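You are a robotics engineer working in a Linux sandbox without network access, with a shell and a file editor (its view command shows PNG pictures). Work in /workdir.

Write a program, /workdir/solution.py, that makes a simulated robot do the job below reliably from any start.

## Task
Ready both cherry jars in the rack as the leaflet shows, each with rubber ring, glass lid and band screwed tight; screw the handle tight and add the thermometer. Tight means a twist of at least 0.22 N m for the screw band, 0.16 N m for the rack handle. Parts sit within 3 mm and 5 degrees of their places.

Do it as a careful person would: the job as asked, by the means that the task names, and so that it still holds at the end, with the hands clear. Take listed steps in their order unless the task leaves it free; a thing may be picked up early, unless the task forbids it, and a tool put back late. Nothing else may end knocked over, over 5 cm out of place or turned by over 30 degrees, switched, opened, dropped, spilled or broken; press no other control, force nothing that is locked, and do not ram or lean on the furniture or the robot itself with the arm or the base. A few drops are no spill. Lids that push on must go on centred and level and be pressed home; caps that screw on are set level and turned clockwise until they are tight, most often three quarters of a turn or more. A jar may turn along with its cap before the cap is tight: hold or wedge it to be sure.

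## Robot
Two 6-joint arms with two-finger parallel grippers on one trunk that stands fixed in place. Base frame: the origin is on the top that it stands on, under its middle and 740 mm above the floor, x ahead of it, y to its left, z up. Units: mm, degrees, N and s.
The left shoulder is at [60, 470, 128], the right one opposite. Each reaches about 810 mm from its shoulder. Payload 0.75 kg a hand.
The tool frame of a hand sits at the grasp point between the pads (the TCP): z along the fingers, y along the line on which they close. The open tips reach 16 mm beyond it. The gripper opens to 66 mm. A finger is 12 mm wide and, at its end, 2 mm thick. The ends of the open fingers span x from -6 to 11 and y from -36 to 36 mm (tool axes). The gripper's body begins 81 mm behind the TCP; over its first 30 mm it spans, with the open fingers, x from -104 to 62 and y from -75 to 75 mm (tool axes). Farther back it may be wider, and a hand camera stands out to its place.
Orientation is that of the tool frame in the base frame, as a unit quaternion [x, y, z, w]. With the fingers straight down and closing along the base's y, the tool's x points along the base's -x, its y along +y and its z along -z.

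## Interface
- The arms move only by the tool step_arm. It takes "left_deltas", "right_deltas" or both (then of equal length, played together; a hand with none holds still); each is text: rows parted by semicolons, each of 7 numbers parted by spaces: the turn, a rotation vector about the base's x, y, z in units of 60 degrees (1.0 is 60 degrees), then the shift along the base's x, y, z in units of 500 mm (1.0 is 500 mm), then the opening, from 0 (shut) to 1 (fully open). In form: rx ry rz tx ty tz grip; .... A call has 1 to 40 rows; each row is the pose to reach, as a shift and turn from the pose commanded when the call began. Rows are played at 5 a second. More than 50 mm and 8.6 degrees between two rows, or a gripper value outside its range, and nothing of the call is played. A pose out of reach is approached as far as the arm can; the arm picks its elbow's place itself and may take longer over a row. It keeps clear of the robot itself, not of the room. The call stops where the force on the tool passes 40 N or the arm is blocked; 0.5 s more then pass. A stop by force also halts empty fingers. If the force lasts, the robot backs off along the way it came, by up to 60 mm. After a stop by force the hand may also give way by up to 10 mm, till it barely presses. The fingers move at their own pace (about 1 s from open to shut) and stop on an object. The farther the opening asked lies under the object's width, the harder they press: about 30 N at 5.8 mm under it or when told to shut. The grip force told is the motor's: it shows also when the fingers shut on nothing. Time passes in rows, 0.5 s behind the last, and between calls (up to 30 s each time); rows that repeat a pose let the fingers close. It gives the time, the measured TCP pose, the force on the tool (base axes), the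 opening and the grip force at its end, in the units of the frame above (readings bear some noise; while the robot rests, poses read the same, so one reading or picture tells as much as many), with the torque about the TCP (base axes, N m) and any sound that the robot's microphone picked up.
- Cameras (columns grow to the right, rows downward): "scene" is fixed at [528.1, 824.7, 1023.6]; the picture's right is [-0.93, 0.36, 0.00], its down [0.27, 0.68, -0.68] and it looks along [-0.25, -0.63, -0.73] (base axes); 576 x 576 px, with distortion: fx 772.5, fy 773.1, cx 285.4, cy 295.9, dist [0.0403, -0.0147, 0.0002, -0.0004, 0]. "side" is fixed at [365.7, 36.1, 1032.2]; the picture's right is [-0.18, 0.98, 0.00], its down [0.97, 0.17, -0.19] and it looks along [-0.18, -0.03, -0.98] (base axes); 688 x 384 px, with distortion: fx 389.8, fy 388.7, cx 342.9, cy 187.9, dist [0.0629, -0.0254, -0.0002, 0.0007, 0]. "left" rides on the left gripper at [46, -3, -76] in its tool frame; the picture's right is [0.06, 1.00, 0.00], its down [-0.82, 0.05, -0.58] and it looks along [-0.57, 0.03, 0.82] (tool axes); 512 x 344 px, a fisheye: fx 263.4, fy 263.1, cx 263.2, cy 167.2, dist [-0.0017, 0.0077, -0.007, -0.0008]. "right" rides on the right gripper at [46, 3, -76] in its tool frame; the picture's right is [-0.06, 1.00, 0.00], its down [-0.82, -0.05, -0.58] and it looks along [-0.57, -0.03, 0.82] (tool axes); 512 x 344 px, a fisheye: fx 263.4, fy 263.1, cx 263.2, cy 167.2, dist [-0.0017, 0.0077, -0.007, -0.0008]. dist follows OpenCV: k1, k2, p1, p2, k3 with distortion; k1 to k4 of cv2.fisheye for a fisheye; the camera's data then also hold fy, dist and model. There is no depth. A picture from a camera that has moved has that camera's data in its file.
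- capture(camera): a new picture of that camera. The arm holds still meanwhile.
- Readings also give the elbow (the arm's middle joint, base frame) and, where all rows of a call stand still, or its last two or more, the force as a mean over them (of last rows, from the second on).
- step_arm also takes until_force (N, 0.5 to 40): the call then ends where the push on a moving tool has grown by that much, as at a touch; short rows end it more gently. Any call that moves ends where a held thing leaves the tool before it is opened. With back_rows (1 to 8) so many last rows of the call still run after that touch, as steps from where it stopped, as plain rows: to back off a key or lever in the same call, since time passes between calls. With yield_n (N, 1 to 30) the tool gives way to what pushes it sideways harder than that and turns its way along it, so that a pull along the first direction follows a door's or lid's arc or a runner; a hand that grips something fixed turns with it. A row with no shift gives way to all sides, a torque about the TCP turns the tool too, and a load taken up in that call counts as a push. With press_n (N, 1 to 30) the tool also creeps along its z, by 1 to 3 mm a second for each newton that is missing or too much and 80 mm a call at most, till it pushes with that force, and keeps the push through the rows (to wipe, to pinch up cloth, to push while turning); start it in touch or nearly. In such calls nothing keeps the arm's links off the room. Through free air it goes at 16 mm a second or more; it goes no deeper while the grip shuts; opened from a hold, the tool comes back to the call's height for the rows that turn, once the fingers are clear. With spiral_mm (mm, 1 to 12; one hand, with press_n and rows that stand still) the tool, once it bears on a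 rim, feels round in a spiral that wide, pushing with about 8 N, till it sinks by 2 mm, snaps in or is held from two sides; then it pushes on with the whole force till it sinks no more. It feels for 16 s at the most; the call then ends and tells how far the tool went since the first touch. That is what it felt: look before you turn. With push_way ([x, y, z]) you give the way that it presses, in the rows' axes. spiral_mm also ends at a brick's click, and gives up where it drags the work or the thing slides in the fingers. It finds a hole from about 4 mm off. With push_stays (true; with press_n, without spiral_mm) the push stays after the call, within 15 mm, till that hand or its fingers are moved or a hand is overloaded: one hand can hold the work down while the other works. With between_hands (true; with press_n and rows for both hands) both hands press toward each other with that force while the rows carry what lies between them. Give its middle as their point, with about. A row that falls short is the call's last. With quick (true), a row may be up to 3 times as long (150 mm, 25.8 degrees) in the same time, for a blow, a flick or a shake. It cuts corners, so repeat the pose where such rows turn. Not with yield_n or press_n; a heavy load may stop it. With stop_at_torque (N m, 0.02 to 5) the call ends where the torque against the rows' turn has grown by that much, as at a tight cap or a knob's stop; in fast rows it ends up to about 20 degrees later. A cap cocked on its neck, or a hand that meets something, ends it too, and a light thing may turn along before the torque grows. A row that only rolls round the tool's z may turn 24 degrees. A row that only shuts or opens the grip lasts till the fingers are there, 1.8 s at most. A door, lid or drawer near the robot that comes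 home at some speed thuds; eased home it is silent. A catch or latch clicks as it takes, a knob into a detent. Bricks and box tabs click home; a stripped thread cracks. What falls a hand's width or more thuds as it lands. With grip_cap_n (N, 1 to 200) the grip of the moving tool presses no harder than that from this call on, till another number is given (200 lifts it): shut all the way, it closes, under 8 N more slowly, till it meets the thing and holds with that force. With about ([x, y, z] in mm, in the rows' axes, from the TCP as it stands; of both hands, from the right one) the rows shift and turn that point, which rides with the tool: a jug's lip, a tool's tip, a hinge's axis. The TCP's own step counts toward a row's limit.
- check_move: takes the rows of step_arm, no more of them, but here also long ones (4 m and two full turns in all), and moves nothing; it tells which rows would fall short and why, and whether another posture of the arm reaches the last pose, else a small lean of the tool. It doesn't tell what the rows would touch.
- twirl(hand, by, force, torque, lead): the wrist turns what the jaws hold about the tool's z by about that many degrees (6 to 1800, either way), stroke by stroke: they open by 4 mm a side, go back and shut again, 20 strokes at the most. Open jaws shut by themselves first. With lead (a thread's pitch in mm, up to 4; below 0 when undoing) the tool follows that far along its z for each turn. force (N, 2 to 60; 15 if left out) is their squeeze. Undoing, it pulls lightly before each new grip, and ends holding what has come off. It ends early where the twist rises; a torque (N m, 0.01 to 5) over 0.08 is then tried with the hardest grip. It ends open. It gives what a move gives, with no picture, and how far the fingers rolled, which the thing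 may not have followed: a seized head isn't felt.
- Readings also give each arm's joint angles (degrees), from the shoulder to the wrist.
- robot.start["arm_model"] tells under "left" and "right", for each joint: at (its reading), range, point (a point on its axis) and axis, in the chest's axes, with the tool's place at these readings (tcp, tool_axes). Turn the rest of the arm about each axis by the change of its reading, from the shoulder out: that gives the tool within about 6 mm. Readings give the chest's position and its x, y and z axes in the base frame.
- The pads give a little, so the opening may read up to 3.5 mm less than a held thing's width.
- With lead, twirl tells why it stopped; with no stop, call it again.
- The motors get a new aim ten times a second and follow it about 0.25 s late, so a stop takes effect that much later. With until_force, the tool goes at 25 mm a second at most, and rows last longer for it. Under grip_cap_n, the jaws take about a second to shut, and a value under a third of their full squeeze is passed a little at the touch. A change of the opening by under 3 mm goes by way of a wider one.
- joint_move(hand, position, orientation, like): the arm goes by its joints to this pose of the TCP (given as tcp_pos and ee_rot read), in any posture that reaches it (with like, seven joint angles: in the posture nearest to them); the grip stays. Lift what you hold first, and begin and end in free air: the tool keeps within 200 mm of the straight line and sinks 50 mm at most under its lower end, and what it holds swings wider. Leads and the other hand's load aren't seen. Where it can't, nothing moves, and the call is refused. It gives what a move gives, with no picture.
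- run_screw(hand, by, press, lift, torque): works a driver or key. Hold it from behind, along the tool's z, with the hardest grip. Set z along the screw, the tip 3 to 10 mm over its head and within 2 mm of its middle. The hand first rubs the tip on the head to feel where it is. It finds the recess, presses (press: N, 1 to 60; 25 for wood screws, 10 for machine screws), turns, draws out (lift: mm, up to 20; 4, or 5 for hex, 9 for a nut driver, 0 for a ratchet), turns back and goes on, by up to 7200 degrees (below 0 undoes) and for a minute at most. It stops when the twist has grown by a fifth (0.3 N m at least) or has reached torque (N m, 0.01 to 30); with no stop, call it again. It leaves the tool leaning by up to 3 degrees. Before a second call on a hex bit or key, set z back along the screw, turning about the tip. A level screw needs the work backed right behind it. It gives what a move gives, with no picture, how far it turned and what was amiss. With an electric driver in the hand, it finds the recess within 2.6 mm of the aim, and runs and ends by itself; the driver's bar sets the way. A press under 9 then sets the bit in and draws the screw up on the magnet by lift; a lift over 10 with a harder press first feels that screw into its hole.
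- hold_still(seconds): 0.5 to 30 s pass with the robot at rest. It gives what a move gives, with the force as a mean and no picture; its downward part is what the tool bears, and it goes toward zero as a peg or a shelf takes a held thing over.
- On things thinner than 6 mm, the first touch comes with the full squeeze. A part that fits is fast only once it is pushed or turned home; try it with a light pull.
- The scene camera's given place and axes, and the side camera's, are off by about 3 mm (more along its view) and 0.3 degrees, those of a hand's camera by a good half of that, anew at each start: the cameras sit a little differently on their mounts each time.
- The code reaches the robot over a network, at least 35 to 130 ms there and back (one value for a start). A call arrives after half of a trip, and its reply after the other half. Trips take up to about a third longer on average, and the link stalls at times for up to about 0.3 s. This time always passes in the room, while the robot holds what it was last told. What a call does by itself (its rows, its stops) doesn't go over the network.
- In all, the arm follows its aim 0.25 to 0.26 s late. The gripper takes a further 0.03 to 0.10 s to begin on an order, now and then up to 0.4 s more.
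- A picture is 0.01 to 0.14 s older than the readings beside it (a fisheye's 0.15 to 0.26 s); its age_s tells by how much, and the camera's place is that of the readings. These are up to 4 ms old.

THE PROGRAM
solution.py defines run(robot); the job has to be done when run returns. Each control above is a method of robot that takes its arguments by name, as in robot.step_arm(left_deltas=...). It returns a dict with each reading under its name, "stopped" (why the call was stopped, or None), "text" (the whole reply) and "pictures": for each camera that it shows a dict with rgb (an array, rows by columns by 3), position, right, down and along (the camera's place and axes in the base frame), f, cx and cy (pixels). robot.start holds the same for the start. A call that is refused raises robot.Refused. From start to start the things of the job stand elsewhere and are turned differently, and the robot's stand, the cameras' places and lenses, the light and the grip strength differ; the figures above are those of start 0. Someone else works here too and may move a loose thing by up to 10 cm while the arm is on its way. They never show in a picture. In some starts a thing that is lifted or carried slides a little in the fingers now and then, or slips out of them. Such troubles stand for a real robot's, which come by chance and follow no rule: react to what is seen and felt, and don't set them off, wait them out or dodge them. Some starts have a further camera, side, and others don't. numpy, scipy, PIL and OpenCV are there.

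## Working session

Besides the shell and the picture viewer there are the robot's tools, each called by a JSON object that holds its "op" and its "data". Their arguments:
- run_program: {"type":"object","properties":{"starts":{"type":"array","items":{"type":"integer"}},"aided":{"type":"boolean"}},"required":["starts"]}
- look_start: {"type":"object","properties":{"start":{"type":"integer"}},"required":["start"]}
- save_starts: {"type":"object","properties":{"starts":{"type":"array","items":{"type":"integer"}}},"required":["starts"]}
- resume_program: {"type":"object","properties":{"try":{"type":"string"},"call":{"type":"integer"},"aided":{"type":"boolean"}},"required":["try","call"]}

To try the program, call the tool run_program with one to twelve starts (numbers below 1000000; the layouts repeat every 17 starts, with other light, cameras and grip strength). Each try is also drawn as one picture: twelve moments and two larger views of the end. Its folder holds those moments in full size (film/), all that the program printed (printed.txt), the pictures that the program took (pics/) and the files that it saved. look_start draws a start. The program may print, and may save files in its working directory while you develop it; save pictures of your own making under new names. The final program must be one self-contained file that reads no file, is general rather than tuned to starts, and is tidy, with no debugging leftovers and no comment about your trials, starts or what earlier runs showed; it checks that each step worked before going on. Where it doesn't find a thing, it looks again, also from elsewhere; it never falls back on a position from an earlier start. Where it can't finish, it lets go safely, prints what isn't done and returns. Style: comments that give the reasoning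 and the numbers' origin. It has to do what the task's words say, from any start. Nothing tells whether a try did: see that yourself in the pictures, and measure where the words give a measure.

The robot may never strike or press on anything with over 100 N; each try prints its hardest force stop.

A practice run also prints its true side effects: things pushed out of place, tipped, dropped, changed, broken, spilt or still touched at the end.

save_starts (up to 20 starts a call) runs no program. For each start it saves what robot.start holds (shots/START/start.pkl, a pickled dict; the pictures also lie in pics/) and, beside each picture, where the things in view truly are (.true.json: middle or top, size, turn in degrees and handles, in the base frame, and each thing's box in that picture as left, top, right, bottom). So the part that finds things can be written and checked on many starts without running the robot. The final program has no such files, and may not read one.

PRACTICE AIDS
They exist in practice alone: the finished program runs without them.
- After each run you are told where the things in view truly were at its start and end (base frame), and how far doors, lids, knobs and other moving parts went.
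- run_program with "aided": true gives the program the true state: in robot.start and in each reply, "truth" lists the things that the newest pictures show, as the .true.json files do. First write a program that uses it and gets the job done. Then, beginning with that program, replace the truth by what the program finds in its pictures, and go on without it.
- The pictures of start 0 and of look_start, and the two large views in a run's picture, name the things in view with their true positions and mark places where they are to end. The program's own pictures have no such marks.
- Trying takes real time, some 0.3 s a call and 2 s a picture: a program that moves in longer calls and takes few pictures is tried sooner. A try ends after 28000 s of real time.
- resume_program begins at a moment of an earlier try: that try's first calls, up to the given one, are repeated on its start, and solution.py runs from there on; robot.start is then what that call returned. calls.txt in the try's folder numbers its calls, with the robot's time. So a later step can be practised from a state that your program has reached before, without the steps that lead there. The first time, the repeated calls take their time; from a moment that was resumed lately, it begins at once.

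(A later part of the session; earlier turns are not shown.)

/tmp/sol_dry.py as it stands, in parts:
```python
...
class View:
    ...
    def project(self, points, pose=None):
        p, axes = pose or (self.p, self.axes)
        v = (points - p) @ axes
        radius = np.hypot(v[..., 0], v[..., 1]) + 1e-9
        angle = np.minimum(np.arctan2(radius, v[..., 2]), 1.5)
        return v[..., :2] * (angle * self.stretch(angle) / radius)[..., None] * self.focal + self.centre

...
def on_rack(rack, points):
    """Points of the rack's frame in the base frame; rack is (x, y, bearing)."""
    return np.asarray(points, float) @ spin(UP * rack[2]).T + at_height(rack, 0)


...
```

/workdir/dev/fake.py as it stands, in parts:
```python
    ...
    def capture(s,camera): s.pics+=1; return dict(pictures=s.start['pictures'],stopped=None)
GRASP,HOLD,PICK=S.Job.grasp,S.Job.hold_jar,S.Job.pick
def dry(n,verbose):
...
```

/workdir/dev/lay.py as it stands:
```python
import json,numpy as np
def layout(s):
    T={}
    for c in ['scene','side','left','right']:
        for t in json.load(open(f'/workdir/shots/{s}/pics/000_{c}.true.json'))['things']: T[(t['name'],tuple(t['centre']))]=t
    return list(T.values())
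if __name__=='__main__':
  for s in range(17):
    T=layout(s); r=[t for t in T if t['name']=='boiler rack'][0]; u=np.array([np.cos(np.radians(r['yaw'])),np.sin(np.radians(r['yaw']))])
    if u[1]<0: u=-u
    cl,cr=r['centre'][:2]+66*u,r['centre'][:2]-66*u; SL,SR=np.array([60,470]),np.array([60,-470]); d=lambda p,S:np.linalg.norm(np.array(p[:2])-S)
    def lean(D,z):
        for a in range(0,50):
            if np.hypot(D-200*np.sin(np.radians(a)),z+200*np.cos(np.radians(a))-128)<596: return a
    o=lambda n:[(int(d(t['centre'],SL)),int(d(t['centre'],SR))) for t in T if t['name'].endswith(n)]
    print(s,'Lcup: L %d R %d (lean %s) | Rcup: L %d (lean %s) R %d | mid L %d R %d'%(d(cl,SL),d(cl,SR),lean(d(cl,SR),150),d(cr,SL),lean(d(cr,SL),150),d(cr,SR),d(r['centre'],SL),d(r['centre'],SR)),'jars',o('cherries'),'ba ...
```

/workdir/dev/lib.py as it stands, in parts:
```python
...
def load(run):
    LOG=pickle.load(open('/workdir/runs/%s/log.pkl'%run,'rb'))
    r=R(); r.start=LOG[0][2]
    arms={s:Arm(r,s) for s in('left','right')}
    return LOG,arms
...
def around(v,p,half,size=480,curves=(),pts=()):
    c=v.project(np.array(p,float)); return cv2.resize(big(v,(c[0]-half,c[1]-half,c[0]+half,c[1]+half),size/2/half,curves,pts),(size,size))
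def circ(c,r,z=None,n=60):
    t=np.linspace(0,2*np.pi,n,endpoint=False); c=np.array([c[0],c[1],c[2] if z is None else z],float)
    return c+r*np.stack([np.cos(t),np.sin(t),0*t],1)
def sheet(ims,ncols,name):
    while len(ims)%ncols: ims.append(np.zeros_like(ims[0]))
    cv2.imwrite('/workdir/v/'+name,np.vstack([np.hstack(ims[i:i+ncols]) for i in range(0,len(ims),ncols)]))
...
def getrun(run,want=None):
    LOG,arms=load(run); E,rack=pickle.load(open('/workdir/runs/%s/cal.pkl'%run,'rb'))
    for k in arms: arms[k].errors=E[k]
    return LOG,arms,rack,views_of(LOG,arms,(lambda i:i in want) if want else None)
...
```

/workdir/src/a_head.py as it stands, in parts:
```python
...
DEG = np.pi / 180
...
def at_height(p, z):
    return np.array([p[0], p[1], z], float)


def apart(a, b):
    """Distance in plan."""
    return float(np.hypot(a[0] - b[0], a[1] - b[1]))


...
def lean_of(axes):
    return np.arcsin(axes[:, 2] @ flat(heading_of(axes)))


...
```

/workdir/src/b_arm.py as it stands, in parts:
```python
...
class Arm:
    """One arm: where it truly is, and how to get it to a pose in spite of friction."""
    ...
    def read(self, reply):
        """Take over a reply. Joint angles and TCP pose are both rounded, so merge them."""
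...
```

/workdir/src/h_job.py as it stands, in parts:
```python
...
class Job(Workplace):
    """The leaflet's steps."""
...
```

```bash
cd /workdir && python3 - <<'E'
s=open('dev/fake.py').read()
if 'LOWER=' not in s:
    s=s.replace("GRASP,HOLD,PICK=S.Job.grasp","LOWER=S.Arm.lower\nS.Arm.lower=lambda a,p,g,*r: LOWER(a,p,S.at_height(g,max(g[2],17)) if a.load and a.load.kind is S.HANDLE else g,*r)\nGRASP,HOLD,PICK=S.Job.grasp")
    open('dev/fake.py','w').write(s)
E
(OMP_NUM_THREADS=1 python3 dev/fake.py 'TROUBLE,FAILED' 7 2 > /tmp/f1.txt 2>&1 & OMP_NUM_THREADS=1 python3 dev/fake.py 'TROUBLE,FAILED' 8 13 > /tmp/f2.txt 2>&1; wait); cat /tmp/f1.txt /tmp/f2.txt
```

```text
start 7 calls 815 rows 4221 pics 110 t 1374 64s
start 2 calls 753 rows 3884 pics 109 t 1266 42s
start 8 calls 584 rows 3129 pics 100 t 1005 36s
start 13 calls 764 rows 3923 pics 105 t 1281 48s
```

{"op": "run_program", "data": {"starts": [58,59,35,47,49,46,62,75], "aided": true}}

```text
start 58: the program ran to its end; ended at 1490 s after 1018 calls; force stops 0; side effects: none; picture: runs/024_start58/film.png
truly, at the start (base frame, mm): boiler rack middle [152.0, -67.0, 22.0], turned 84.0 degrees; open jar of cherries middle [20.0, -201.0, 53.0], turned 72.0 degrees; rubber ring middle [266.0, -377.0, 18.0], turned 112.0 degrees; glass lid middle [261.0, 91.0, 6.0], turned 100.0 degrees; open jar of cherries middle [128.0, -258.0, 53.0], turned 108.0 degrees; rubber ring middle [236.0, -303.0, 18.0], turned 112.0 degrees; glass lid middle [245.0, 198.0, 6.0], turned 67.0 degrees; bottling thermometer middle [27.0, 258.0, 82.0], turned 109.0 degrees; screw band middle [179.0, 106.0, 14.0], turned 81.0 degrees; screw band middle [140.0, 201.0, 14.0], turned 94.0 degrees; rack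 handle middle [52.0, 183.0, 88.0], turned 109.0 degrees; ring board middle [251.0, -340.0, 8.0], turned 112.0 degrees; handle holder middle [39.0, 220.0, 20.0], turned 109.0 degrees
truly, at the end (base frame, mm): boiler rack middle [152.0, -69.0, 22.0], turned 83.0 degrees; open jar of cherries middle [142.0, -134.0, 61.0], turned 48.0 degrees; rubber ring middle [160.0, -5.0, 106.0], turned 166.0 degrees; glass lid middle [142.0, -135.0, 114.0], turned 133.0 degrees; open jar of cherries middle [160.0, -5.0, 61.0], turned 115.0 degrees; rubber ring middle [142.0, -135.0, 106.0], turned 141.0 degrees; glass lid middle [160.0, -5.0, 114.0], turned 43.0 degrees; bottling thermometer middle [194.0, -75.0, 84.0], turned 8.0 degrees; screw band middle [142.0, -134.0, 108.0], turned -113.0 degrees; screw band middle [160.0, -5.0, 108.0], turned 165.0 degrees; rack handle middle [152.0, -69.0, 94.0], turned 126.0 degrees; ring board middle [251.0, -340.0, 8.0], turned 112.0 degrees; handle holder middle [39.0, 220.0, 20.0], turned 109.0 degrees

start 59: the program ran to its end; ended at 1574 s after 1065 calls; force stops 0; side effects: none; picture: runs/024_start59/film.png
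truly, at the start (base frame, mm): boiler rack middle [174.0, 10.0, 22.0], turned 83.0 degrees; open jar of cherries middle [45.0, -177.0, 53.0], turned 95.0 degrees; rubber ring middle [315.0, -282.0, 18.0], turned 104.0 degrees; glass lid middle [303.0, 74.0, 6.0], turned 66.0 degrees; open jar of cherries middle [177.0, -265.0, 53.0], turned 100.0 degrees; rubber ring middle [296.0, -204.0, 18.0], turned 104.0 degrees; glass lid middle [327.0, 205.0, 6.0], turned 109.0 degrees; bottling thermometer middle [39.0, 267.0, 82.0], turned 85.0 degrees; screw band middle [161.0, 190.0, 14.0], turned 97.0 degrees; screw band middle [236.0, 283.0, 14.0], turned 124.0 degrees; rack handle middle [32.0, 187.0, 88.0], turned 85.0 degrees; ring board middle [306.0, -243.0, 8.0], turned 104.0 degrees; handle holder middle [36.0, 227.0, 20.0], turned 85.0 degrees
truly, at the end (base frame, mm): boiler rack middle [172.0, 12.0, 22.0], turned 76.0 degrees; open jar of cherries middle [156.0, -53.0, 61.0], turned 65.0 degrees; rubber ring middle [188.0, 76.0, 106.0], turned 156.0 degrees; glass lid middle [188.0, 76.0, 114.0], turned 28.0 degrees; open jar of cherries middle [188.0, 76.0, 61.0], turned 113.0 degrees; rubber ring middle [156.0, -53.0, 106.0], turned 126.0 degrees; glass lid middle [156.0, -54.0, 114.0], turned 68.0 degrees; bottling thermometer middle [214.0, 1.0, 84.0], turned -11.0 degrees; screw band middle [156.0, -53.0, 108.0], turned -9.0 degrees; screw band middle [188.0, 76.0, 108.0], turned -108.0 degrees; rack handle middle [172.0, 12.0, 94.0], turned 110.0 degrees; ring board middle [305.0, -243.0, 8.0], turned 103.0 degrees; handle holder middle [36.0, 227.0, 20.0], turned 85.0 degrees

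start 35: the program ran to its end; ended at 1526 s after 1026 calls; force stops 0; side effects: none; picture: runs/024_start35/film.png
truly, at the start (base frame, mm): boiler rack middle [197.0, 2.0, 22.0], turned 59.0 degrees; open jar of cherries middle [56.0, -174.0, 53.0], turned 113.0 degrees; rubber ring middle [266.0, -283.0, 18.0], turned 85.0 degrees; glass lid middle [288.0, 178.0, 6.0], turned 97.0 degrees; open jar of cherries middle [175.0, -289.0, 53.0], turned 65.0 degrees; rubber ring middle [274.0, -203.0, 18.0], turned 85.0 degrees; glass lid middle [330.0, 262.0, 6.0], turned 102.0 degrees; bottling thermometer middle [3.0, 188.0, 82.0], turned 102.0 degrees; screw band middle [179.0, 177.0, 14.0], turned 98.0 degrees; screw band middle [136.0, 285.0, 14.0], turned 128.0 degrees; rack handle middle [20.0, 110.0, 88.0], turned 102.0 degrees; ring board middle [270.0, -243.0, 8.0], turned 85.0 degrees; handle holder middle [12.0, 149.0, 20.0], turned 102.0 degrees
truly, at the end (base frame, mm): boiler rack middle [197.0, 4.0, 22.0], turned 58.0 degrees; open jar of cherries middle [163.0, -52.0, 61.0], turned 84.0 degrees; rubber ring middle [232.0, 58.0, 106.0], turned 167.0 degrees; glass lid middle [163.0, -52.0, 114.0], turned 76.0 degrees; open jar of cherries middle [233.0, 59.0, 61.0], turned 81.0 degrees; rubber ring middle [163.0, -52.0, 106.0], turned 135.0 degrees; glass lid middle [233.0, 58.0, 114.0], turned 72.0 degrees; bottling thermometer middle [233.0, -20.0, 84.0], turned -6.0 degrees; screw band middle [233.0, 59.0, 108.0], turned -50.0 degrees; screw band middle [163.0, -52.0, 108.0], turned -174.0 degrees; rack handle middle [197.0, 4.0, 94.0], turned 89.0 degrees; ring board middle [270.0, -243.0, 8.0], turned 85.0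 degrees

start 47: the program ran to its end; ended at 1540 s after 1055 calls; force stops 0; side effects: none; picture: runs/024_start47/film.png
truly, at the start (base frame, mm): boiler rack middle [190.0, 110.0, 22.0], turned 71.0 degrees; open jar of cherries middle [135.0, -62.0, 53.0], turned 107.0 degrees; rubber ring middle [286.0, -246.0, 18.0], turned 82.0 degrees; glass lid middle [328.0, 181.0, 6.0], turned 116.0 degrees; open jar of cherries middle [176.0, -176.0, 53.0], turned 113.0 degrees; rubber ring middle [296.0, -167.0, 18.0], turned 82.0 degrees; glass lid middle [296.0, 322.0, 6.0], turned 78.0 degrees; bottling thermometer middle [39.0, 268.0, 82.0], turned 97.0 degrees; screw band middle [166.0, 285.0, 14.0], turned 79.0 degrees; screw band middle [194.0, 377.0, 14.0], turned 63.0 degrees; rack handle middle [50.0, 189.0, 88.0], turned 97.0 degrees; ring board middle [291.0, -207.0, 8.0], turned 82.0 degrees; handle holder middle [45.0, 228.0, 20.0], turned 97.0 degrees
truly, at the end (base frame, mm): boiler rack middle [191.0, 111.0, 22.0], turned 70.0 degrees; open jar of cherries middle [213.0, 173.0, 61.0], turned 121.0 degrees; rubber ring middle [213.0, 173.0, 106.0], turned 131.0 degrees; glass lid middle [213.0, 173.0, 114.0], turned 86.0 degrees; open jar of cherries middle [169.0, 51.0, 61.0], turned 119.0 degrees; rubber ring middle [169.0, 50.0, 106.0], turned 138.0 degrees; glass lid middle [169.0, 50.0, 114.0], turned 32.0 degrees; bottling thermometer middle [232.0, 96.0, 84.0], turned -3.0 degrees; screw band middle [213.0, 173.0, 108.0], turned 157.0 degrees; screw band middle [169.0, 51.0, 108.0], turned -167.0 degrees; rack handle middle [191.0, 111.0, 94.0], turned 122.0 degrees; ring board middle [291.0, -207.0, 8.0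], turned 82.0 degrees; handle holder middle [45.0, 228.0, 20.0], turned 97.0 degrees

start 49: the program ran to its end; ended at 1651 s after 1110 calls; force stops 0; side effects: none; picture: runs/024_start49/film.png
truly, at the start (base frame, mm): boiler rack middle [179.0, -45.0, 22.0], turned 61.0 degrees; open jar of cherries middle [-1.0, -230.0, 53.0], turned 82.0 degrees; rubber ring middle [285.0, -332.0, 18.0], turned 88.0 degrees; glass lid middle [276.0, 123.0, 6.0], turned 75.0 degrees; open jar of cherries middle [130.0, -248.0, 53.0], turned 57.0 degrees; rubber ring middle [288.0, -252.0, 18.0], turned 88.0 degrees; glass lid middle [245.0, 210.0, 6.0], turned 66.0 degrees; bottling thermometer middle [-7.0, 261.0, 82.0], turned 109.0 degrees; screw band middle [176.0, 133.0, 14.0], turned 82.0 degrees; screw band middle [108.0, 236.0, 14.0], turned 99.0 degrees; rack handle middle [19.0, 186.0, 88.0], turned 109.0 degrees; ring board middle [287.0, -292.0, 8.0], turned 88.0 degrees; handle holder middle [6.0, 223.0, 20.0], turned 109.0 degrees
truly, at the end (base frame, mm): boiler rack middle [182.0, -45.0, 22.0], turned 60.0 degrees; open jar of cherries middle [150.0, -101.0, 61.0], turned 55.0 degrees; rubber ring middle [216.0, 11.0, 106.0], turned 152.0 degrees; glass lid middle [216.0, 12.0, 114.0], turned 82.0 degrees; open jar of cherries middle [216.0, 12.0, 61.0], turned 59.0 degrees; rubber ring middle [150.0, -102.0, 106.0], turned 136.0 degrees; glass lid middle [150.0, -102.0, 114.0], turned 37.0 degrees; bottling thermometer middle [-8.0, 261.0, 82.0], turned 109.0 degrees; screw band middle [216.0, 12.0, 108.0], turned -144.0 degrees; screw band middle [150.0, -101.0, 108.0], turned -74.0 degrees; rack handle middle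 [182.0, -45.0, 94.0], turned 126.0 degrees; ring board middle [286.0, -292.0, 8.0], turned 88.0 degrees; handle holder middle [6.0, 223.0, 20.0], turned 109.0 degrees
FAILED thermometer into its tube the tube is not where it was

start 46: the program ran to its end; ended at 1659 s after 1047 calls; force stops 0; side effects: none; picture: runs/024_start46/film.png
truly, at the start (base frame, mm): boiler rack middle [165.0, 2.0, 22.0], turned -66.0 degrees; open jar of cherries middle [203.0, 184.0, 53.0], turned -81.0 degrees; rubber ring middle [6.0, 335.0, 18.0], turned -78.0 degrees; glass lid middle [-14.0, -115.0, 6.0], turned -72.0 degrees; open jar of cherries middle [217.0, 296.0, 53.0], turned -83.0 degrees; rubber ring middle [23.0, 257.0, 18.0], turned -78.0 degrees; glass lid middle [19.0, -229.0, 6.0], turned -68.0 degrees; bottling thermometer middle [247.0, -266.0, 82.0], turned -59.0 degrees; screw band middle [102.0, -178.0, 14.0], turned -102.0 degrees; screw band middle [109.0, -302.0, 14.0], turned -83.0 degrees; rack handle middle [206.0, -198.0, 88.0], turned -59.0 degrees; leaflet middle [463.0, 88.0, 133.0], turned -98.0 degrees; handle holder middle [226.0, -232.0, 20.0], turned -59.0 degrees; ring board middle [14.0, 296.0, 8.0], turned -78.0 degrees
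truly, at the end (base frame, mm): boiler rack middle [164.0, -1.0, 22.0], turned -69.0 degrees; open jar of cherries middle [140.0, 59.0, 61.0], turned -96.0 degrees; rubber ring middle [141.0, 59.0, 106.0], turned -54.0 degrees; glass lid middle [187.0, -62.0, 114.0], turned 112.0 degrees; open jar of cherries middle [187.0, -62.0, 61.0], turned 176.0 degrees; rubber ring middle [187.0, -62.0, 106.0], turned -110.0 degrees; glass lid middle [140.0, 60.0, 114.0], turned -87.0 degrees; bottling thermometer middle [123.0, -16.0, 84.0], turned -84.0 degrees; screw band middle [187.0, -62.0, 108.0], turned 6.0 degrees; screw band middle [140.0, 59.0, 108.0], turned 107.0 degrees; rack handle middle [164.0, -1.0, 94.0], turned -71.0 degrees; handle holder middle [226.0, -232.0, 20.0], turned -59.0 degrees; star anise jar middle [533.0, -535.0, 55.0], turned -102.0 degrees; ring board middle [16.0, 296.0, 8.0], turned -78.0 degrees; pectin jar middle [545.0, -635.0, 55.0], turned -82.0 degrees

start 62: the program ran to its end; ended at 1518 s after 1014 calls; force stops 0; side effects: none; picture: runs/024_start62/film.png
truly, at the start (base frame, mm): boiler rack middle [171.0, 46.0, 22.0], turned 89.0 degrees; open jar of cherries middle [64.0, -140.0, 53.0], turned 60.0 degrees; rubber ring middle [240.0, -212.0, 18.0], turned 80.0 degrees; glass lid middle [303.0, 135.0, 6.0], turned 85.0 degrees; open jar of cherries middle [129.0, -250.0, 53.0], turned 58.0 degrees; rubber ring middle [254.0, -134.0, 18.0], turned 80.0 degrees; glass lid middle [229.0, 235.0, 6.0], turned 84.0 degrees; bottling thermometer middle [43.0, 208.0, 82.0], turned 57.0 degrees; screw band middle [152.0, 229.0, 14.0], turned 89.0 degrees; screw band middle [41.0, 314.0, 14.0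], turned 109.0 degrees; rack handle middle [0.0, 141.0, 88.0], turned 57.0 degrees; ring board middle [247.0, -173.0, 8.0], turned 80.0 degrees; handle holder middle [22.0, 175.0, 20.0], turned 57.0 degrees
truly, at the end (base frame, mm): boiler rack middle [170.0, 49.0, 22.0], turned 88.0 degrees; open jar of cherries middle [169.0, -17.0, 61.0], turned 44.0 degrees; rubber ring middle [173.0, 115.0, 106.0], turned 158.0 degrees; glass lid middle [173.0, 116.0, 114.0], turned 64.0 degrees; open jar of cherries middle [173.0, 116.0, 61.0], turned 63.0 degrees; rubber ring middle [169.0, -17.0, 106.0], turned 136.0 degrees; glass lid middle [168.0, -18.0, 114.0], turned 38.0 degrees; bottling thermometer middle [214.0, 48.0, 84.0], turned -27.0 degrees; screw band middle [169.0, -17.0, 108.0], turned 121.0 degrees; screw band middle [173.0, 116.0, 108.0], turned -34.0 degrees; rack handle middle [170.0, 49.0, 94.0], turned 110.0 degrees; ring board middle [247.0, -174.0, 8.0], turned 80.0 degrees; handle holder middle [22.0, 174.0, 20.0], turned 57.0 degrees

start 75: the program ran to its end; ended at 2331 s after 1623 calls; force stops 0; side effects: bottling thermometer broken; picture: runs/024_start75/film.png
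truly, at the start (base frame, mm): boiler rack middle [152.0, -67.0, 22.0], turned 84.0 degrees; open jar of cherries middle [20.0, -201.0, 53.0], turned 72.0 degrees; rubber ring middle [266.0, -377.0, 18.0], turned 112.0 degrees; glass lid middle [261.0, 91.0, 6.0], turned 100.0 degrees; open jar of cherries middle [128.0, -258.0, 53.0], turned 108.0 degrees; rubber ring middle [236.0, -303.0, 18.0], turned 112.0 degrees; glass lid middle [245.0, 198.0, 6.0], turned 67.0 degrees; bottling thermometer middle [26.0, 258.0, 82.0], turned 109.0 degrees; screw band middle [179.0, 106.0, 14.0], turned 81.0 degrees; screw band middle [140.0, 201.0, 14.0], turned 94.0 degrees; rack handle middle [52.0, 183.0, 88.0], turned 109.0 degrees; ring board middle [251.0, -340.0, 8.0], turned 112.0 degrees; handle holder middle [39.0, 220.0, 20.0], turned 109.0 degrees
truly, at the end (base frame, mm): boiler rack middle [154.0, -72.0, 22.0], turned 83.0 degrees; open jar of cherries middle [162.0, -7.0, 61.0], turned 54.0 degrees; rubber ring middle [161.0, -8.0, 106.0], turned 169.0 degrees; glass lid middle [145.0, -137.0, 114.0], turned 136.0 degrees; open jar of cherries middle [145.0, -137.0, 61.0], turned 113.0 degrees; rubber ring middle [145.0, -137.0, 106.0], turned 154.0 degrees; glass lid middle [162.0, -7.0, 114.0], turned 46.0 degrees; bottling thermometer middle [257.0, 1304.0, -60802.0], turned 16.0 degrees; screw band middle [145.0, -137.0, 108.0], turned -109.0 degrees; screw band middle [162.0, -7.0, 108.0], turned -145.0 degrees; rack handle middle [154.0, -72.0, 94.0], turned 125.0 degrees; ring board middle [251.0, -340.0, 8.0], turned 112.0 degrees; handle holder middle [39.0, 221.0, 20.0], turned 109.0 degrees
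FAILED thermometer into its tube no thermometer is within reach
```

```bash
cd /workdir && for s in 49 75; do echo "--- $s"; awk '/##### thermometer/{p=1} p' runs/024_start$s/dev.txt | grep -v -e TEXT -e '   lower' -e '  wind' | cut -c1-230 | head -90; done
```

```text
--- 49
1016 ##### thermometer into its tube t 1462.8
1016 ===== thermometer tube left -43.24 12.0
1023 locate tube [0. 0. 0.] 0.0 None
1023    again [0. 0. 0.] 0.0
1026 locate tube [4.82 0.02 0.02] 0.23 None
1026    again [4.82 0.02 0.02] 0.23
1030 rack_in [(array([66.,  0.]), array([151.01, -99.61])), (array([-66.,   0.]), array([151.02, -99.62])), (array([  0. , -43.3]), array([ 285.02, -221.06])), (array([  0. , -43.3]), array([168.75, -31.7 ])), (array([  0. , -43.3
1030 RACK [182.89 -42.48] -299.49 moved [0.3  0.35] -1.13 r rack [182, -45, 22] y60.0 t0 | e
1030 TROUBLE the tube is not where it was r rack [182, -45, 22] y60.0 t0 | erries [150, -101, 61] y55.0 t0 | r ring [216, 11, 106] y152.0 t0 | ss lid [216, 12, 114] y82.0 t0 | erries [216, 12, 61] y59.0 t0 | r ring [150, -102, 106
1033 ===== thermometer tube left -43.26 12.0
1038 locate tube [0. 0. 0.] 0.0 None
1038    again [0. 0. 0.] 0.0
1041 locate tube [4.1  0.83 0.02] 0.21 None
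1041    again [4.1  0.83 0.02] 0.21
1045 rack_in [(array([66.,  0.]), array([150.92, -99.51])), (array([-66.,   0.]), array([150.93, -99.52])), (array([  0. , -43.3]), array([221.41, -63.91])), (array([  0. , -43.3]), array([ 285.62, -221.41])), (array([  0. , -43.3
1045 RACK [183.87 -42.31] -299.93 moved [0.98 0.17] -0.44 r rack [182, -45, 22] y60.0 t0 | e
1045 TROUBLE the tube is not where it was r rack [182, -45, 22] y60.0 t0 | erries [150, -101, 61] y55.0 t0 | r ring [216, 11, 106] y152.0 t0 | ss lid [216, 12, 114] y82.0 t0 | erries [216, 12, 61] y59.0 t0 | r ring [150, -102, 106
1048 ===== thermometer tube left -43.18 12.0
1053 locate tube [0. 0. 0.] 0.0 None
1053    again [0. 0. 0.] 0.0
1056 locate tube [ 5.26 -0.96  0.02] 0.21 None
1056    again [ 5.26 -0.96  0.02] 0.21
1060 rack_in [(array([66.,  0.]), array([150.88, -99.32])), (array([-66.,   0.]), array([150.89, -99.33])), (array([  0. , -43.3]), array([220.15, -63.57])), (array([  0. , -43.3]), array([170.27, -30.9 ]))]
1060 RACK [182.87 -42.07] -299.42 moved [-1.    0.24] 0.51 r rack [182, -45, 22] y60.0 t0 | e
1060 TROUBLE the tube is not where it was r rack [182, -45, 22] y60.0 t0 | erries [150, -101, 61] y55.0 t0 | r ring [216, 11, 106] y152.0 t0 | ss lid [216, 12, 114] y82.0 t0 | erries [216, 12, 61] y59.0 t0 | r ring [150, -102, 106
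1063 ===== thermometer tube left -43.25 12.0
1068 locate tube [0. 0. 0.] 0.0 None
1068    again [0. 0. 0.] 0.0
1071 locate tube [5.54 0.17 0.02] 0.23 None
1071    again [5.54 0.17 0.02] 0.23
1075 rack_in [(array([66.,  0.]), array([151.12, -99.35])), (array([-66.,   0.]), array([151.13, -99.37])), (array([  0. , -43.3]), array([169.33, -30.92])), (array([  0. , -43.3]), array([ 286.47, -220.93])), (array([  0. , -43.3
1075 RACK [183.21 -41.95] -299.32 moved [0.34 0.13] 0.1 r rack [182, -45, 22] y60.0 t0 | e
1075 TROUBLE the tube is not where it was r rack [182, -45, 22] y60.0 t0 | erries [150, -101, 61] y55.0 t0 | r ring [216, 11, 106] y152.0 t0 | ss lid [216, 12, 114] y82.0 t0 | erries [216, 12, 61] y59.0 t0 | r ring [150, -102, 106
1078 ===== thermometer tube left -43.2 12.0
1083 locate tube [0. 0. 0.] 0.0 None
1083    again [0. 0. 0.] 0.0
1086 locate tube [ 4.23 -0.25  0.02] 0.23 None
1086    again [ 4.23 -0.25  0.02] 0.23
1090 rack_in [(array([66.,  0.]), array([151.32, -99.28])), (array([66.,  0.]), array([216. ,  14.8])), (array([-66.,   0.]), array([151.33, -99.3 ])), (array([-66.,   0.]), array([216.02,  14.79])), (array([  0. , -43.3]), array(
1090 RACK [183.66 -42.25] 60.45 moved [ 0.45 -0.3 ] -0.22 r rack [182, -45, 22] y60.0 t0 | e
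1090 TROUBLE the tube is not where it was r rack [182, -45, 22] y60.0 t0 | erries [150, -101, 61] y55.0 t0 | r ring [216, 11, 106] y152.0 t0 | ss lid [216, 12, 114] y82.0 t0 | erries [216, 12, 61] y59.0 t0 | r ring [150, -102, 106
1093 ===== thermometer tube left -43.18 12.0
1098 locate tube [0. 0. 0.] 0.0 None
1098    again [0. 0. 0.] 0.0
1101 locate tube [4.01 0.21 0.02] 0.23 None
1101    again [4.01 0.21 0.02] 0.23
1105 rack_in [(array([66.,  0.]), array([151.35, -99.5 ])), (array([-66.,   0.]), array([151.36, -99.51])), (array([  0. , -43.3]), array([222.07, -62.73])), (array([  0. , -43.3]), array([169.52, -30.58])), (array([  0. , -43.3])
1105 RACK [183.95 -41.75] -299.25 moved [0.28 0.5 ] 0.3 r rack [182, -45, 22] y60.0 t0 | e
1105 TROUBLE the tube is not where it was r rack [182, -45, 22] y60.0 t0 | erries [150, -101, 61] y55.0 t0 | r ring [216, 11, 106] y152.0 t0 | ss lid [216, 12, 114] y82.0 t0 | erries [216, 12, 61] y59.0 t0 | r ring [150, -102, 106
1108 FAILED thermometer into its tube the tube is not where it was
1110 END r rack [182, -45, 22] y60.0 t0 | erries [150, -101, 61] y55.0 t0 | r ring [216, 11, 106] y152.0 t0 | ss lid [216, 12, 114] y82.0 t0 | erries [216, 12, 61] y59.0 t0 | r ring [150, -102, 106] y136.0 t0 | ss lid [150, -102, 
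--- 75
999 ##### thermometer into its tube t 1452.0
999 ===== thermometer tube left -135.38 46.0
1003 locate tube [-1.8  -1.48 -0.38] 0.42 None
1003    again [-1.8  -1.48 -0.38] 0.42
1006 locate tube [-1.07 -1.46 -0.24] 0.79 None
1006 pick thermometer [ 30.01 259.35   4.19] heading -148
1013 close [ 28.67 258.18   5.7 ] [-1.34 -1.17  1.51] 0.98 ('off', array([ 2.7,  0.2, -0.3]), [6.0, 158.0], 'tilt', 0)
1021 gripped 11.2 [ 0.28 -0.83 -0.92] turn [-0.07  0.05  0.25]
1027 in hand [108.26  -0.1   84.81] [ 3.49 -0.1  -2.89] top [ 0.81  0.26 -0.03] tilt 1.36 0.61 ('off', array([ 5.3,  2.2, -0.5]), [29.0, 182.0], 'tilt', 1)
1043 inserted thermometer [-1.63 -2.73 32.68] [ 1.7 -2.9  3.9] ([196.0, -79.0, 120.0], [44.0, 196.0], 3, 124.0)
1049 in hand [101.48  -0.15  88.82] [-6.78 -0.05  4.  ] top [ 2.19 -0.08 -5.02] tilt 4.74 0.83 ('off', array([4.6, 1.4, 1. ]), [30.0, 182.0], 'tilt', 2)
1052 locate tube [-6.43 -5.51  0.11] 0.33 None
1052    again [-6.43 -5.51  0.11] 0.33
1060 inserted thermometer [-1.64 -1.4  34.45] [ 0.6 -0.6  6. ] ([197.0, -78.0, 120.0], [43.0, 196.0], 4, 123.0)
1066 in hand [102.32  -0.06  87.81] [ 0.85  0.09 -1.01] top [ 0.11  0.   -0.32] tilt 0.41 0.9 ('off', array([4.2, 1.3, 1.4]), [26.0, 179.0], 'tilt', 4)
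1069 locate tube [-3.55 -0.13 -0.02] 0.15 None
1069    again [-3.55 -0.13 -0.02] 0.15
1076 inserted thermometer [-3.27 -2.54 34.64] [-3.4  5.2  2.6] ([198.0, -78.0, 120.0], [43.0, 196.0], 5, 123.0)
1082 in hand [101.87  -0.08  86.9 ] [-0.45 -0.02 -0.91] top [ 0.87 -0.05 -2.14] tilt 0.98 0.84 ('off', array([3.5, 0.4, 0.6]), [34.0, 187.0], 'tilt', 3)
1085 locate tube [-0.22  1.13  0.01] 0.31 None
1085    again [-0.22  1.13  0.01] 0.31
1092 inserted thermometer [-3.01  0.5  34.14] [-4.   5.2  1. ] ([194.0, -77.0, 119.0], [43.0, 196.0], 5, 123.0)
1098 in hand [101.76   2.6   86.64] [-0.11  2.68 -0.25] top [-0.01 -0.27 -0.32] tilt 0.82 0.89 ('off', array([4.1, 0.7, 0.8]), [26.0, 179.0], 'tilt', 4)
1101 locate tube [ 4.23 -4.81  0.01] 0.23 None
1101    again [ 4.23 -4.81  0.01] 0.23
1109 inserted thermometer [-2.78 -2.   34.66] [-1.1  0.5  6.3] ([196.0, -76.0, 120.0], [43.0, 196.0], 4, 124.0)
1115 in hand [101.33   2.83  86.9 ] [-0.43  0.24  0.25] top [ 0.02 -0.03 -0.15] tilt 0.17 0.85 ('off', array([3.7, 0.6, 0.9]), [29.0, 182.0], 'tilt', 4)
1118 locate tube [ 3.6 -2.  -0. ] 0.25 None
1118    again [ 3.6 -2.  -0. ] 0.25
1126 inserted thermometer [-2.29 -2.03 34.35] [ 0.2 -1.9  4.9] ([196.0, -80.0, 119.0], [43.0, 196.0], 5, 124.0)
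1132 in hand [101.8    2.92  86.33] [ 0.47  0.09 -0.57] top [-0.02 -0.02 -0.11] tilt 0.2 0.89 ('off', array([3.9, 0.6, 2.1]), [26.0, 179.0], 'tilt', 5)
1135 locate tube [ 4.06 -0.93 -0.02] 0.23 None
1135    again [ 4.06 -0.93 -0.02] 0.23
1140 inserted thermometer [-1.71 -0.08 34.93] [ 0.  -0.3  3.1] ([200.0, -74.0, 120.0], [43.0, 197.0], 6, 123.0)
1146 in hand [102.4    2.74  85.56] [ 0.6  -0.19 -0.77] top [ 0.    0.09 -0.24] tilt 0.48 0.89 ('off', array([3.6, 0.2, 1.2]), [27.0, 181.0], 'tilt', 5)
1149 locate tube [-0.07 -3.81  0.05] 0.29 None
1149    again [-0.07 -3.81  0.05] 0.29
1154 inserted thermometer [-1.97 -2.1  33.89] [ 3. -7.  8.] ([194.0, -80.0, 119.0], [42.0, 196.0], 6, 123.0)
1160 in hand [103.64   2.37  84.05] [ 1.24 -0.36 -1.5 ] top [-0.16  0.1  -0.2 ] tilt 1.06 0.84 ('off', array([ 3. , -0.2,  1.3]), [25.0, 178.0], 'tilt', 7)
1163 locate tube [ 3.08  1.05 -0.03] 0.21 None
1163    again [ 3.08  1.05 -0.03] 0.21
1170 inserted thermometer [-2.13 -0.83 34.88] [-1.5  0.3  2.9] ([195.0, -74.0, 120.0], [43.0, 196.0], 6, 123.0)
1176 in hand [103.41   3.8   83.99] [-0.24  1.43 -0.06] top [ 0.01 -0.31 -0.24] tilt 0.98 0.85 ('off', array([ 2.6, -0.3,  0.7]), [32.0, 185.0], 'tilt', 6)
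1179 locate tube [ 1.74 -3.01  0.04] 0.33 None
1179    again [ 1.74 -3.01  0.04] 0.33
1188 inserted thermometer [-1.04  0.03 34.75] [-0.7 -1.5  6.2] ([200.0, -79.0, 120.0], [43.0, 196.0], 7, 123.0)
1194 in hand [103.69   4.32  83.42] [ 0.28  0.52 -0.57] top [ 0.01 -0.09 -0.29] tilt 0.45 0.88 ('off', array([3.7, 0.1, 1.5]), [31.0, 184.0], 'tilt', 6)
1197 locate tube [ 2.75 -0.76  0.01] 0.27 None
1197    again [ 2.75 -0.76  0.01] 0.27
1205 inserted thermometer [-3.03 -2.48 34.46] [-2.9  1.9  2.5] ([200.0, -77.0, 120.0], [43.0, 197.0], 7, 123.0)
1211 in hand [105.07   3.63  81.49] [ 1.39 -0.69 -1.93] top [-0.23  0.14 -0.4 ] tilt 1.2 0.83 ('off', array([3.3, 0. , 1. ]), [27.0, 180.0], 'tilt', 7)
1214 locate tube [-0.35 -4.44  0.07] 0.33 None
1214    again [-0.35 -4.44  0.07] 0.33
1224 inserted thermometer [-1.57 -3.87 33.5 ] [ 1.7 -3.8  6.7] ([193.0, -78.0, 120.0], [43.0, 196.0], 6, 123.0)
1230 in hand [102.72   1.35  81.99] [-2.36 -2.28  0.5 ] top [ 0.43  0.27 -2.22] tilt 1.9 0.87 ('off', array([ 2.5, -0.7,  1.3]), [28.0, 182.0], 'tilt', 6)
1233 locate tube [ 1.24  1.51 -0.02] 0.31 None
1233    again [ 1.24  1.51 -0.02] 0.31
1247 inserted thermometer [0.86 1.05 0.46] [-0.1 -0.1  2.6] ([201.0, -70.0, 85.0], [9.0, 162.0], 9, 125.0)
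1249 in hand [102.68   0.72  81.76] [-0.04 -0.63 -0.23] top [-0.04 -0.63 -0.23] tilt 1.11 0.5 ('off', array([ 1.2, -1.3,  0.7]), [8.0, 162.0], 'tilt', 9)
1249 highest 1.83 [0.28 1.84 0.18] r rack [154, -72, 22] y83.0 t0 | erries [162, -7, 61] y54.0 t0 | r ring [162, -8, 106] y169.0 t0 | ss lid [145, -137, 114] y135.0 t0 | erries [145, -137, 61] y113.0 t0 | r ring [145, -137, 106] y
1253 SITS thermometer [-0.97 -1.33  1.29] tilt 0.0 0.2 False ('off', array([  -56.9, -1381.3, 60887.3]), [-60870.0, -60734.0], 'tilt', 145)
1253 TROUBLE the thermometer has fallen off r rack [154, -72, 22] y83.0 t0 | erries [162, -7, 61] y54.0 t0 | r ring [161, -8, 106] y169.0 t0 | ss lid [145, -137, 114] y136.0 t0 | erries [145, -137, 61] y113.0 t0 | r ring [145, -13
1327 TROUBLE no thermometer is within reach r rack [154, -72, 22] y83.0 t0 | erries [162, -7, 61] y54.0 t0 | r ring [161, -8, 106] y169.0 t0 | ss lid [145, -137, 114] y136.0 t0 | erries [145, -137, 61] y113.0 t0 | r ring [145, -13
1400 TROUBLE no thermometer is within reach r rack [154, -72, 22] y83.0 t0 | erries [162, -7, 61] y54.0 t0 | r ring [161, -8, 106] y169.0 t0 | ss lid [145, -137, 114] y136.0 t0 | erries [145, -137, 61] y113.0 t0 | r ring [145, -13
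1473 TROUBLE no thermometer is within reach r rack [154, -72, 22] y83.0 t0 | erries [162, -7, 61] y54.0 t0 | r ring [161, -8, 106] y169.0 t0 | ss lid [145, -137, 114] y136.0 t0 | erries [145, -137, 61] y113.0 t0 | r ring [145, -13
1546 TROUBLE no thermometer is within reach r rack [154, -72, 22] y83.0 t0 | erries [162, -7, 61] y54.0 t0 | r ring [161, -8, 106] y169.0 t0 | ss lid [145, -137, 114] y136.0 t0 | erries [145, -137, 61] y113.0 t0 | r ring [145, -13
1619 TROUBLE no thermometer is within reach r rack [154, -72, 22] y83.0 t0 | erries [162, -7, 61] y54.0 t0 | r ring [161, -8, 106] y169.0 t0 | ss lid [145, -137, 114] y136.0 t0 | erries [145, -137, 61] y113.0 t0 | r ring [145, -13
1622 FAILED thermometer into its tube no thermometer is within reach
1623 END r rack [154, -72, 22] y83.0 t0 | erries [162, -7, 61] y54.0 t0 | r ring [161, -8, 106] y169.0 t0 | ss lid [145, -137, 114] y136.0 t0 | erries [145, -137, 61] y113.0 t0 | r ring [145, -137, 106] y154.0 t0 | ss lid [162, -7
```

```bash
cd /workdir && grep -c . runs/024_start*/dev.txt; grep -h -e TROUBLE -e MISFIT -e FAILED runs/024_start*/dev.txt /dev/null | cut -c1-110 | head -40; grep -l TROUBLE runs/024_start*/dev.txt
```

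```text
runs/024_start35/dev.txt:655
runs/024_start46/dev.txt:653
runs/024_start47/dev.txt:647
runs/024_start49/dev.txt:702
runs/024_start58/dev.txt:634
runs/024_start59/dev.txt:679
runs/024_start62/dev.txt:633
runs/024_start75/dev.txt:799
172 TROUBLE the jar has been moved r rack [197, 2, 22] y59.0 t0 | erries [-14, -174, 53] y112.0 t0 | ss lid [2
190 TROUBLE the rubber ring has been moved r rack [190, 110, 22] y71.0 t0 | erries [212, 172, 61] y125.0 t0 | 
384 TROUBLE the screw band has been moved r rack [190, 110, 22] y71.0 t0 | erries [212, 172, 61] y124.0 t0 | r
1030 TROUBLE the tube is not where it was r rack [182, -45, 22] y60.0 t0 | erries [150, -101, 61] y55.0 t0 | r
1045 TROUBLE the tube is not where it was r rack [182, -45, 22] y60.0 t0 | erries [150, -101, 61] y55.0 t0 | r
1060 TROUBLE the tube is not where it was r rack [182, -45, 22] y60.0 t0 | erries [150, -101, 61] y55.0 t0 | r
1075 TROUBLE the tube is not where it was r rack [182, -45, 22] y60.0 t0 | erries [150, -101, 61] y55.0 t0 | r
1090 TROUBLE the tube is not where it was r rack [182, -45, 22] y60.0 t0 | erries [150, -101, 61] y55.0 t0 | r
1105 TROUBLE the tube is not where it was r rack [182, -45, 22] y60.0 t0 | erries [150, -101, 61] y55.0 t0 | r
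1108 FAILED thermometer into its tube the tube is not where it was
380 TROUBLE the screw band has been moved r rack [174, 10, 22] y83.0 t0 | erries [167, -57, 61] y71.0 t0 | r r
1253 TROUBLE the thermometer has fallen off r rack [154, -72, 22] y83.0 t0 | erries [162, -7, 61] y54.0 t0 | r
1327 TROUBLE no thermometer is within reach r rack [154, -72, 22] y83.0 t0 | erries [162, -7, 61] y54.0 t0 | r
1400 TROUBLE no thermometer is within reach r rack [154, -72, 22] y83.0 t0 | erries [162, -7, 61] y54.0 t0 | r
1473 TROUBLE no thermometer is within reach r rack [154, -72, 22] y83.0 t0 | erries [162, -7, 61] y54.0 t0 | r
1546 TROUBLE no thermometer is within reach r rack [154, -72, 22] y83.0 t0 | erries [162, -7, 61] y54.0 t0 | r
1619 TROUBLE no thermometer is within reach r rack [154, -72, 22] y83.0 t0 | erries [162, -7, 61] y54.0 t0 | r
1622 FAILED thermometer into its tube no thermometer is within reach
runs/024_start35/dev.txt
runs/024_start47/dev.txt
runs/024_start49/dev.txt
runs/024_start59/dev.txt
runs/024_start75/dev.txt
```

```bash
cd /workdir && cat dev/lib.py; grep -h "locate tube" runs/02[0-4]_start*/dev.txt /dev/null | wc -l; for d in runs/023_* runs/024_*; do echo -n "$d: "; grep "locate tube" $d/dev.txt | awk '{printf "%s:%s ", $1, $(NF-1)}' | cut -c1-200; echo; done
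```

```text
import sys, pickle, glob, os, numpy as np
sys.path.insert(0,'/workdir/dev')
for f in sorted(glob.glob('/workdir/src/[a-h]_*.py')):
    if 'dev_' not in f: exec(compile(open(f).read(),f,'exec'))
np.set_printoptions(precision=2, suppress=True, linewidth=220)
def dbg(*a): pass
class R: pass
def load(run):
    LOG=pickle.load(open('/workdir/runs/%s/log.pkl'%run,'rb'))
    r=R(); r.start=LOG[0][2]
    arms={s:Arm(r,s) for s in('left','right')}
    return LOG,arms
def views_of(LOG,arms,want=None):
    out={}; truth=LOG[0][2].get('truth')
    for i,(n,k,o) in enumerate(LOG):
        if 'left_tcp_pos' in o:
            for a in arms.values(): a.read(o)
        truth=o.get('truth') or truth
        if n=='capture' and k['camera'] in arms and (want is None or want(i)):
            v=View(o['pictures'][k['camera']],arms[k['camera']]); v.raw=o['pictures'][k['camera']]['rgb']; v.truth=truth; v.i=i; out[i]=v
    return out
def big(v,box,scale,curves=(),pts=()):
    x0,y0,x1,y1=[int(b) for b in box]
    M=np.array([[scale,0,-(x0)*scale],[0,scale,-(y0)*scale]],float)
    im=cv2.warpAffine(np.ascontiguousarray(v.raw[...,::-1]),M,(int((x1-x0)*scale),int((y1-y0)*scale)),flags=cv2.INTER_CUBIC)
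    C=[(0,255,0),(255,255,0),(0,255,255),(255,0,255),(255,128,0),(0,128,255),(255,255,255)]
    for c,col in zip(curves,C*5):
        for p in (v.project(c)-[x0,y0])*scale: cv2.circle(im,(int(round(p[0])),int(round(p[1]))),1,col,-1)
    for p in pts: cv2.circle(im,tuple(int(round(t)) for t in (p-[x0,y0])*scale),2,(0,0,255),-1)
    cv2.putText(im,str(v.i),(2,12),0,.45,(0,255,255))
    return im
def around(v,p,half,size=480,curves=(),pts=()):
    c=v.project(np.array(p,float)); return cv2.resize(big(v,(c[0]-half,c[1]-half,c[0]+half,c[1]+half),size/2/half,curves,pts),(size,size))
def circ(c,r,z=None,n=60):
    t=np.linspace(0,2*np.pi,n,endpoint=False); c=np.array([c[0],c[1],c[2] if z is None else z],float)
    return c+r*np.stack([np.cos(t),np.sin(t),0*t],1)
def sheet(ims,ncols,name):
    while len(ims)%ncols: ims.append(np.zeros_like(ims[0]))
    cv2.imwrite('/workdir/v/'+name,np.vstack([np.hstack(ims[i:i+ncols]) for i in range(0,len(ims),ncols)]))
FLIP=np.array([7, 11, 12, 13, 8, 9, 10, 0, 4, 5, 6, 1, 2, 3])
NAMES = {'jar': 'open jar of cherries', 'thermometer': 'bottling thermometer'}
def getrun(run,want=None):
    LOG,arms=load(run); E,rack=pickle.load(open('/workdir/runs/%s/cal.pkl'%run,'rb'))
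    for k in arms: arms[k].errors=E[k]
    return LOG,arms,rack,views_of(LOG,arms,(lambda i:i in want) if want else None)
def drawn(v,part,half=None,size=380,walls=None):
    cs=[part.foot+p@swing(UP,part.axis).T for w,p,t in outline(part,v,walls or part.kind.walls)]
    c=part.at((walls or part.kind.walls)[0].high); half=half or 263*1.5*part.kind.radius/np.linalg.norm(c-v.p)+6
    im=around(v,c,half,size,cs); cv2.putText(im,'%.2f'%part.support,(2,26),0,.45,(0,255,255)); return im
def resid(v,part,walls=None,window=3):
    out=[]
    for wall,points,tg in outline(part,v,walls or part.kind.walls):
        world=part.foot+points@swing(UP,part.axis).T
        px,n=v.across(world,tg@swing(UP,part.axis).T); keep=v.shows(px)
        off,sl=v.edges(wall.channel,px,n,window,wall.sign)
        ang=(np.arctan2(points[:,1],points[:,0])-bearing(v.p-part.foot))/DEG%360; o=np.argsort(ang)
        out.append('r%.1f: '%wall.radius+' '.join('%d:%.1f/%d'%(ang[k],off[k],sl[k]) for k in o[::3] if keep[k]))
    return '\n   '.join(out)
117
runs/023_start18: 1288:0.94 1542:1.0 

runs/023_start22: 758:0.98 982:0.94 

runs/023_start23: 762:0.98 998:1.0 

runs/023_start25: 792:1.0 933:0.98 

runs/023_start29: 758:0.96 1018:0.9 

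runs/023_start30: 709:0.88 931:0.96 

runs/023_start41: 711:0.83 738:0.92 778:0.0 

runs/023_start45: 739:0.98 987:1.0 

runs/024_start35: 759:0.83 973:0.94 

runs/024_start46: 735:0.81 996:0.92 

runs/024_start47: 753:0.94 1000:0.92 

runs/024_start49: 780:0.9 1023:0.0 1026:0.23 1038:0.0 1041:0.21 1053:0.0 1056:0.21 1068:0.0 1071:0.23 1083:0.0 1086:0.23 1098:0.0 1101:0.23 

runs/024_start58: 737:0.92 971:0.75 

runs/024_start59: 767:0.98 1015:0.96 

runs/024_start62: 728:1.0 957:1.0 

runs/024_start75: 761:0.94 1003:0.42 1006:0.79 1052:0.33 1069:0.15 1085:0.31 1101:0.23 1118:0.25 1135:0.23 1149:0.29 1163:0.21 1179:0.33 1197:0.27 1214:0.33 1233:0.31 
```

```bash
cd /workdir && cat > dev/t1.py <<'E'
from lib import *
ims=[]
for run,calls in (('024_start49',[1023,1026]),('024_start75',[1003,1006,1052,1069]),('024_start58',[971]),('024_start35',[973])):
    LOG,arms,rack,V=getrun(run,calls)
    for i,v in V.items():
        rk=[t for t in v.truth if t['name']=='boiler rack'][0]
        p=on_rack(np.r_[rk['centre'][:2],rk['yaw']*DEG],(0,-43.3,43.5))
        print(run,i,v.p,p,'slant',np.arctan2(apart(v.p,p),v.p[2]-p[2])/DEG,'lean',lean_of(v.tool)/DEG, v.project(p))
        ims.append(around(v,p,60,380,[circ(p,6.75)]))
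sheet(ims,4,'t1.png')
E
cd dev && python3 t1.py
```

```text
024_start49 1023 [168.82 -19.49 256.5 ] [219.5  -66.65  43.5 ] slant 18.00469695468055 lean 12.26274089098703 [261.2   31.26]
024_start49 1026 [168.19 -15.65 284.92] [219.5  -66.65  43.5 ] slant 16.68226368362558 lean 16.206524123087164 [273.92   7.85]
024_start75 1003 [355.93  76.78 206.61] [196.98 -77.28  43.5 ] slant 53.615273928753176 lean 45.84873672875322 [256.44  40.38]
024_start75 1006 [353.69  77.15 245.12] [196.98 -77.28  43.5 ] slant 47.49865156389101 lean 45.84649991353266 [259.64  12.45]
024_start75 1052 [339.7   63.18 218.88] [196.98 -77.28  43.5 ] slant 48.787086191557066 lean 42.83909254035121 [261.57  32.31]
024_start75 1069 [341.63  64.78 219.07] [196.98 -77.28  43.5 ] slant 49.10811163924899 lean 42.815503691735884 [261.26  33.88]
024_start58 971 [223.87 -74.19 276.99] [194.98 -74.28  43.5 ] slant 7.053788066991561 lean -17.68921906245169 [262.19 117.73]
024_start35 973 [269.83 -38.32 263.19] [233.72 -18.95  43.5 ] slant 10.565916772708398 lean 0.10962522573633658 [262.12  53.41]
```

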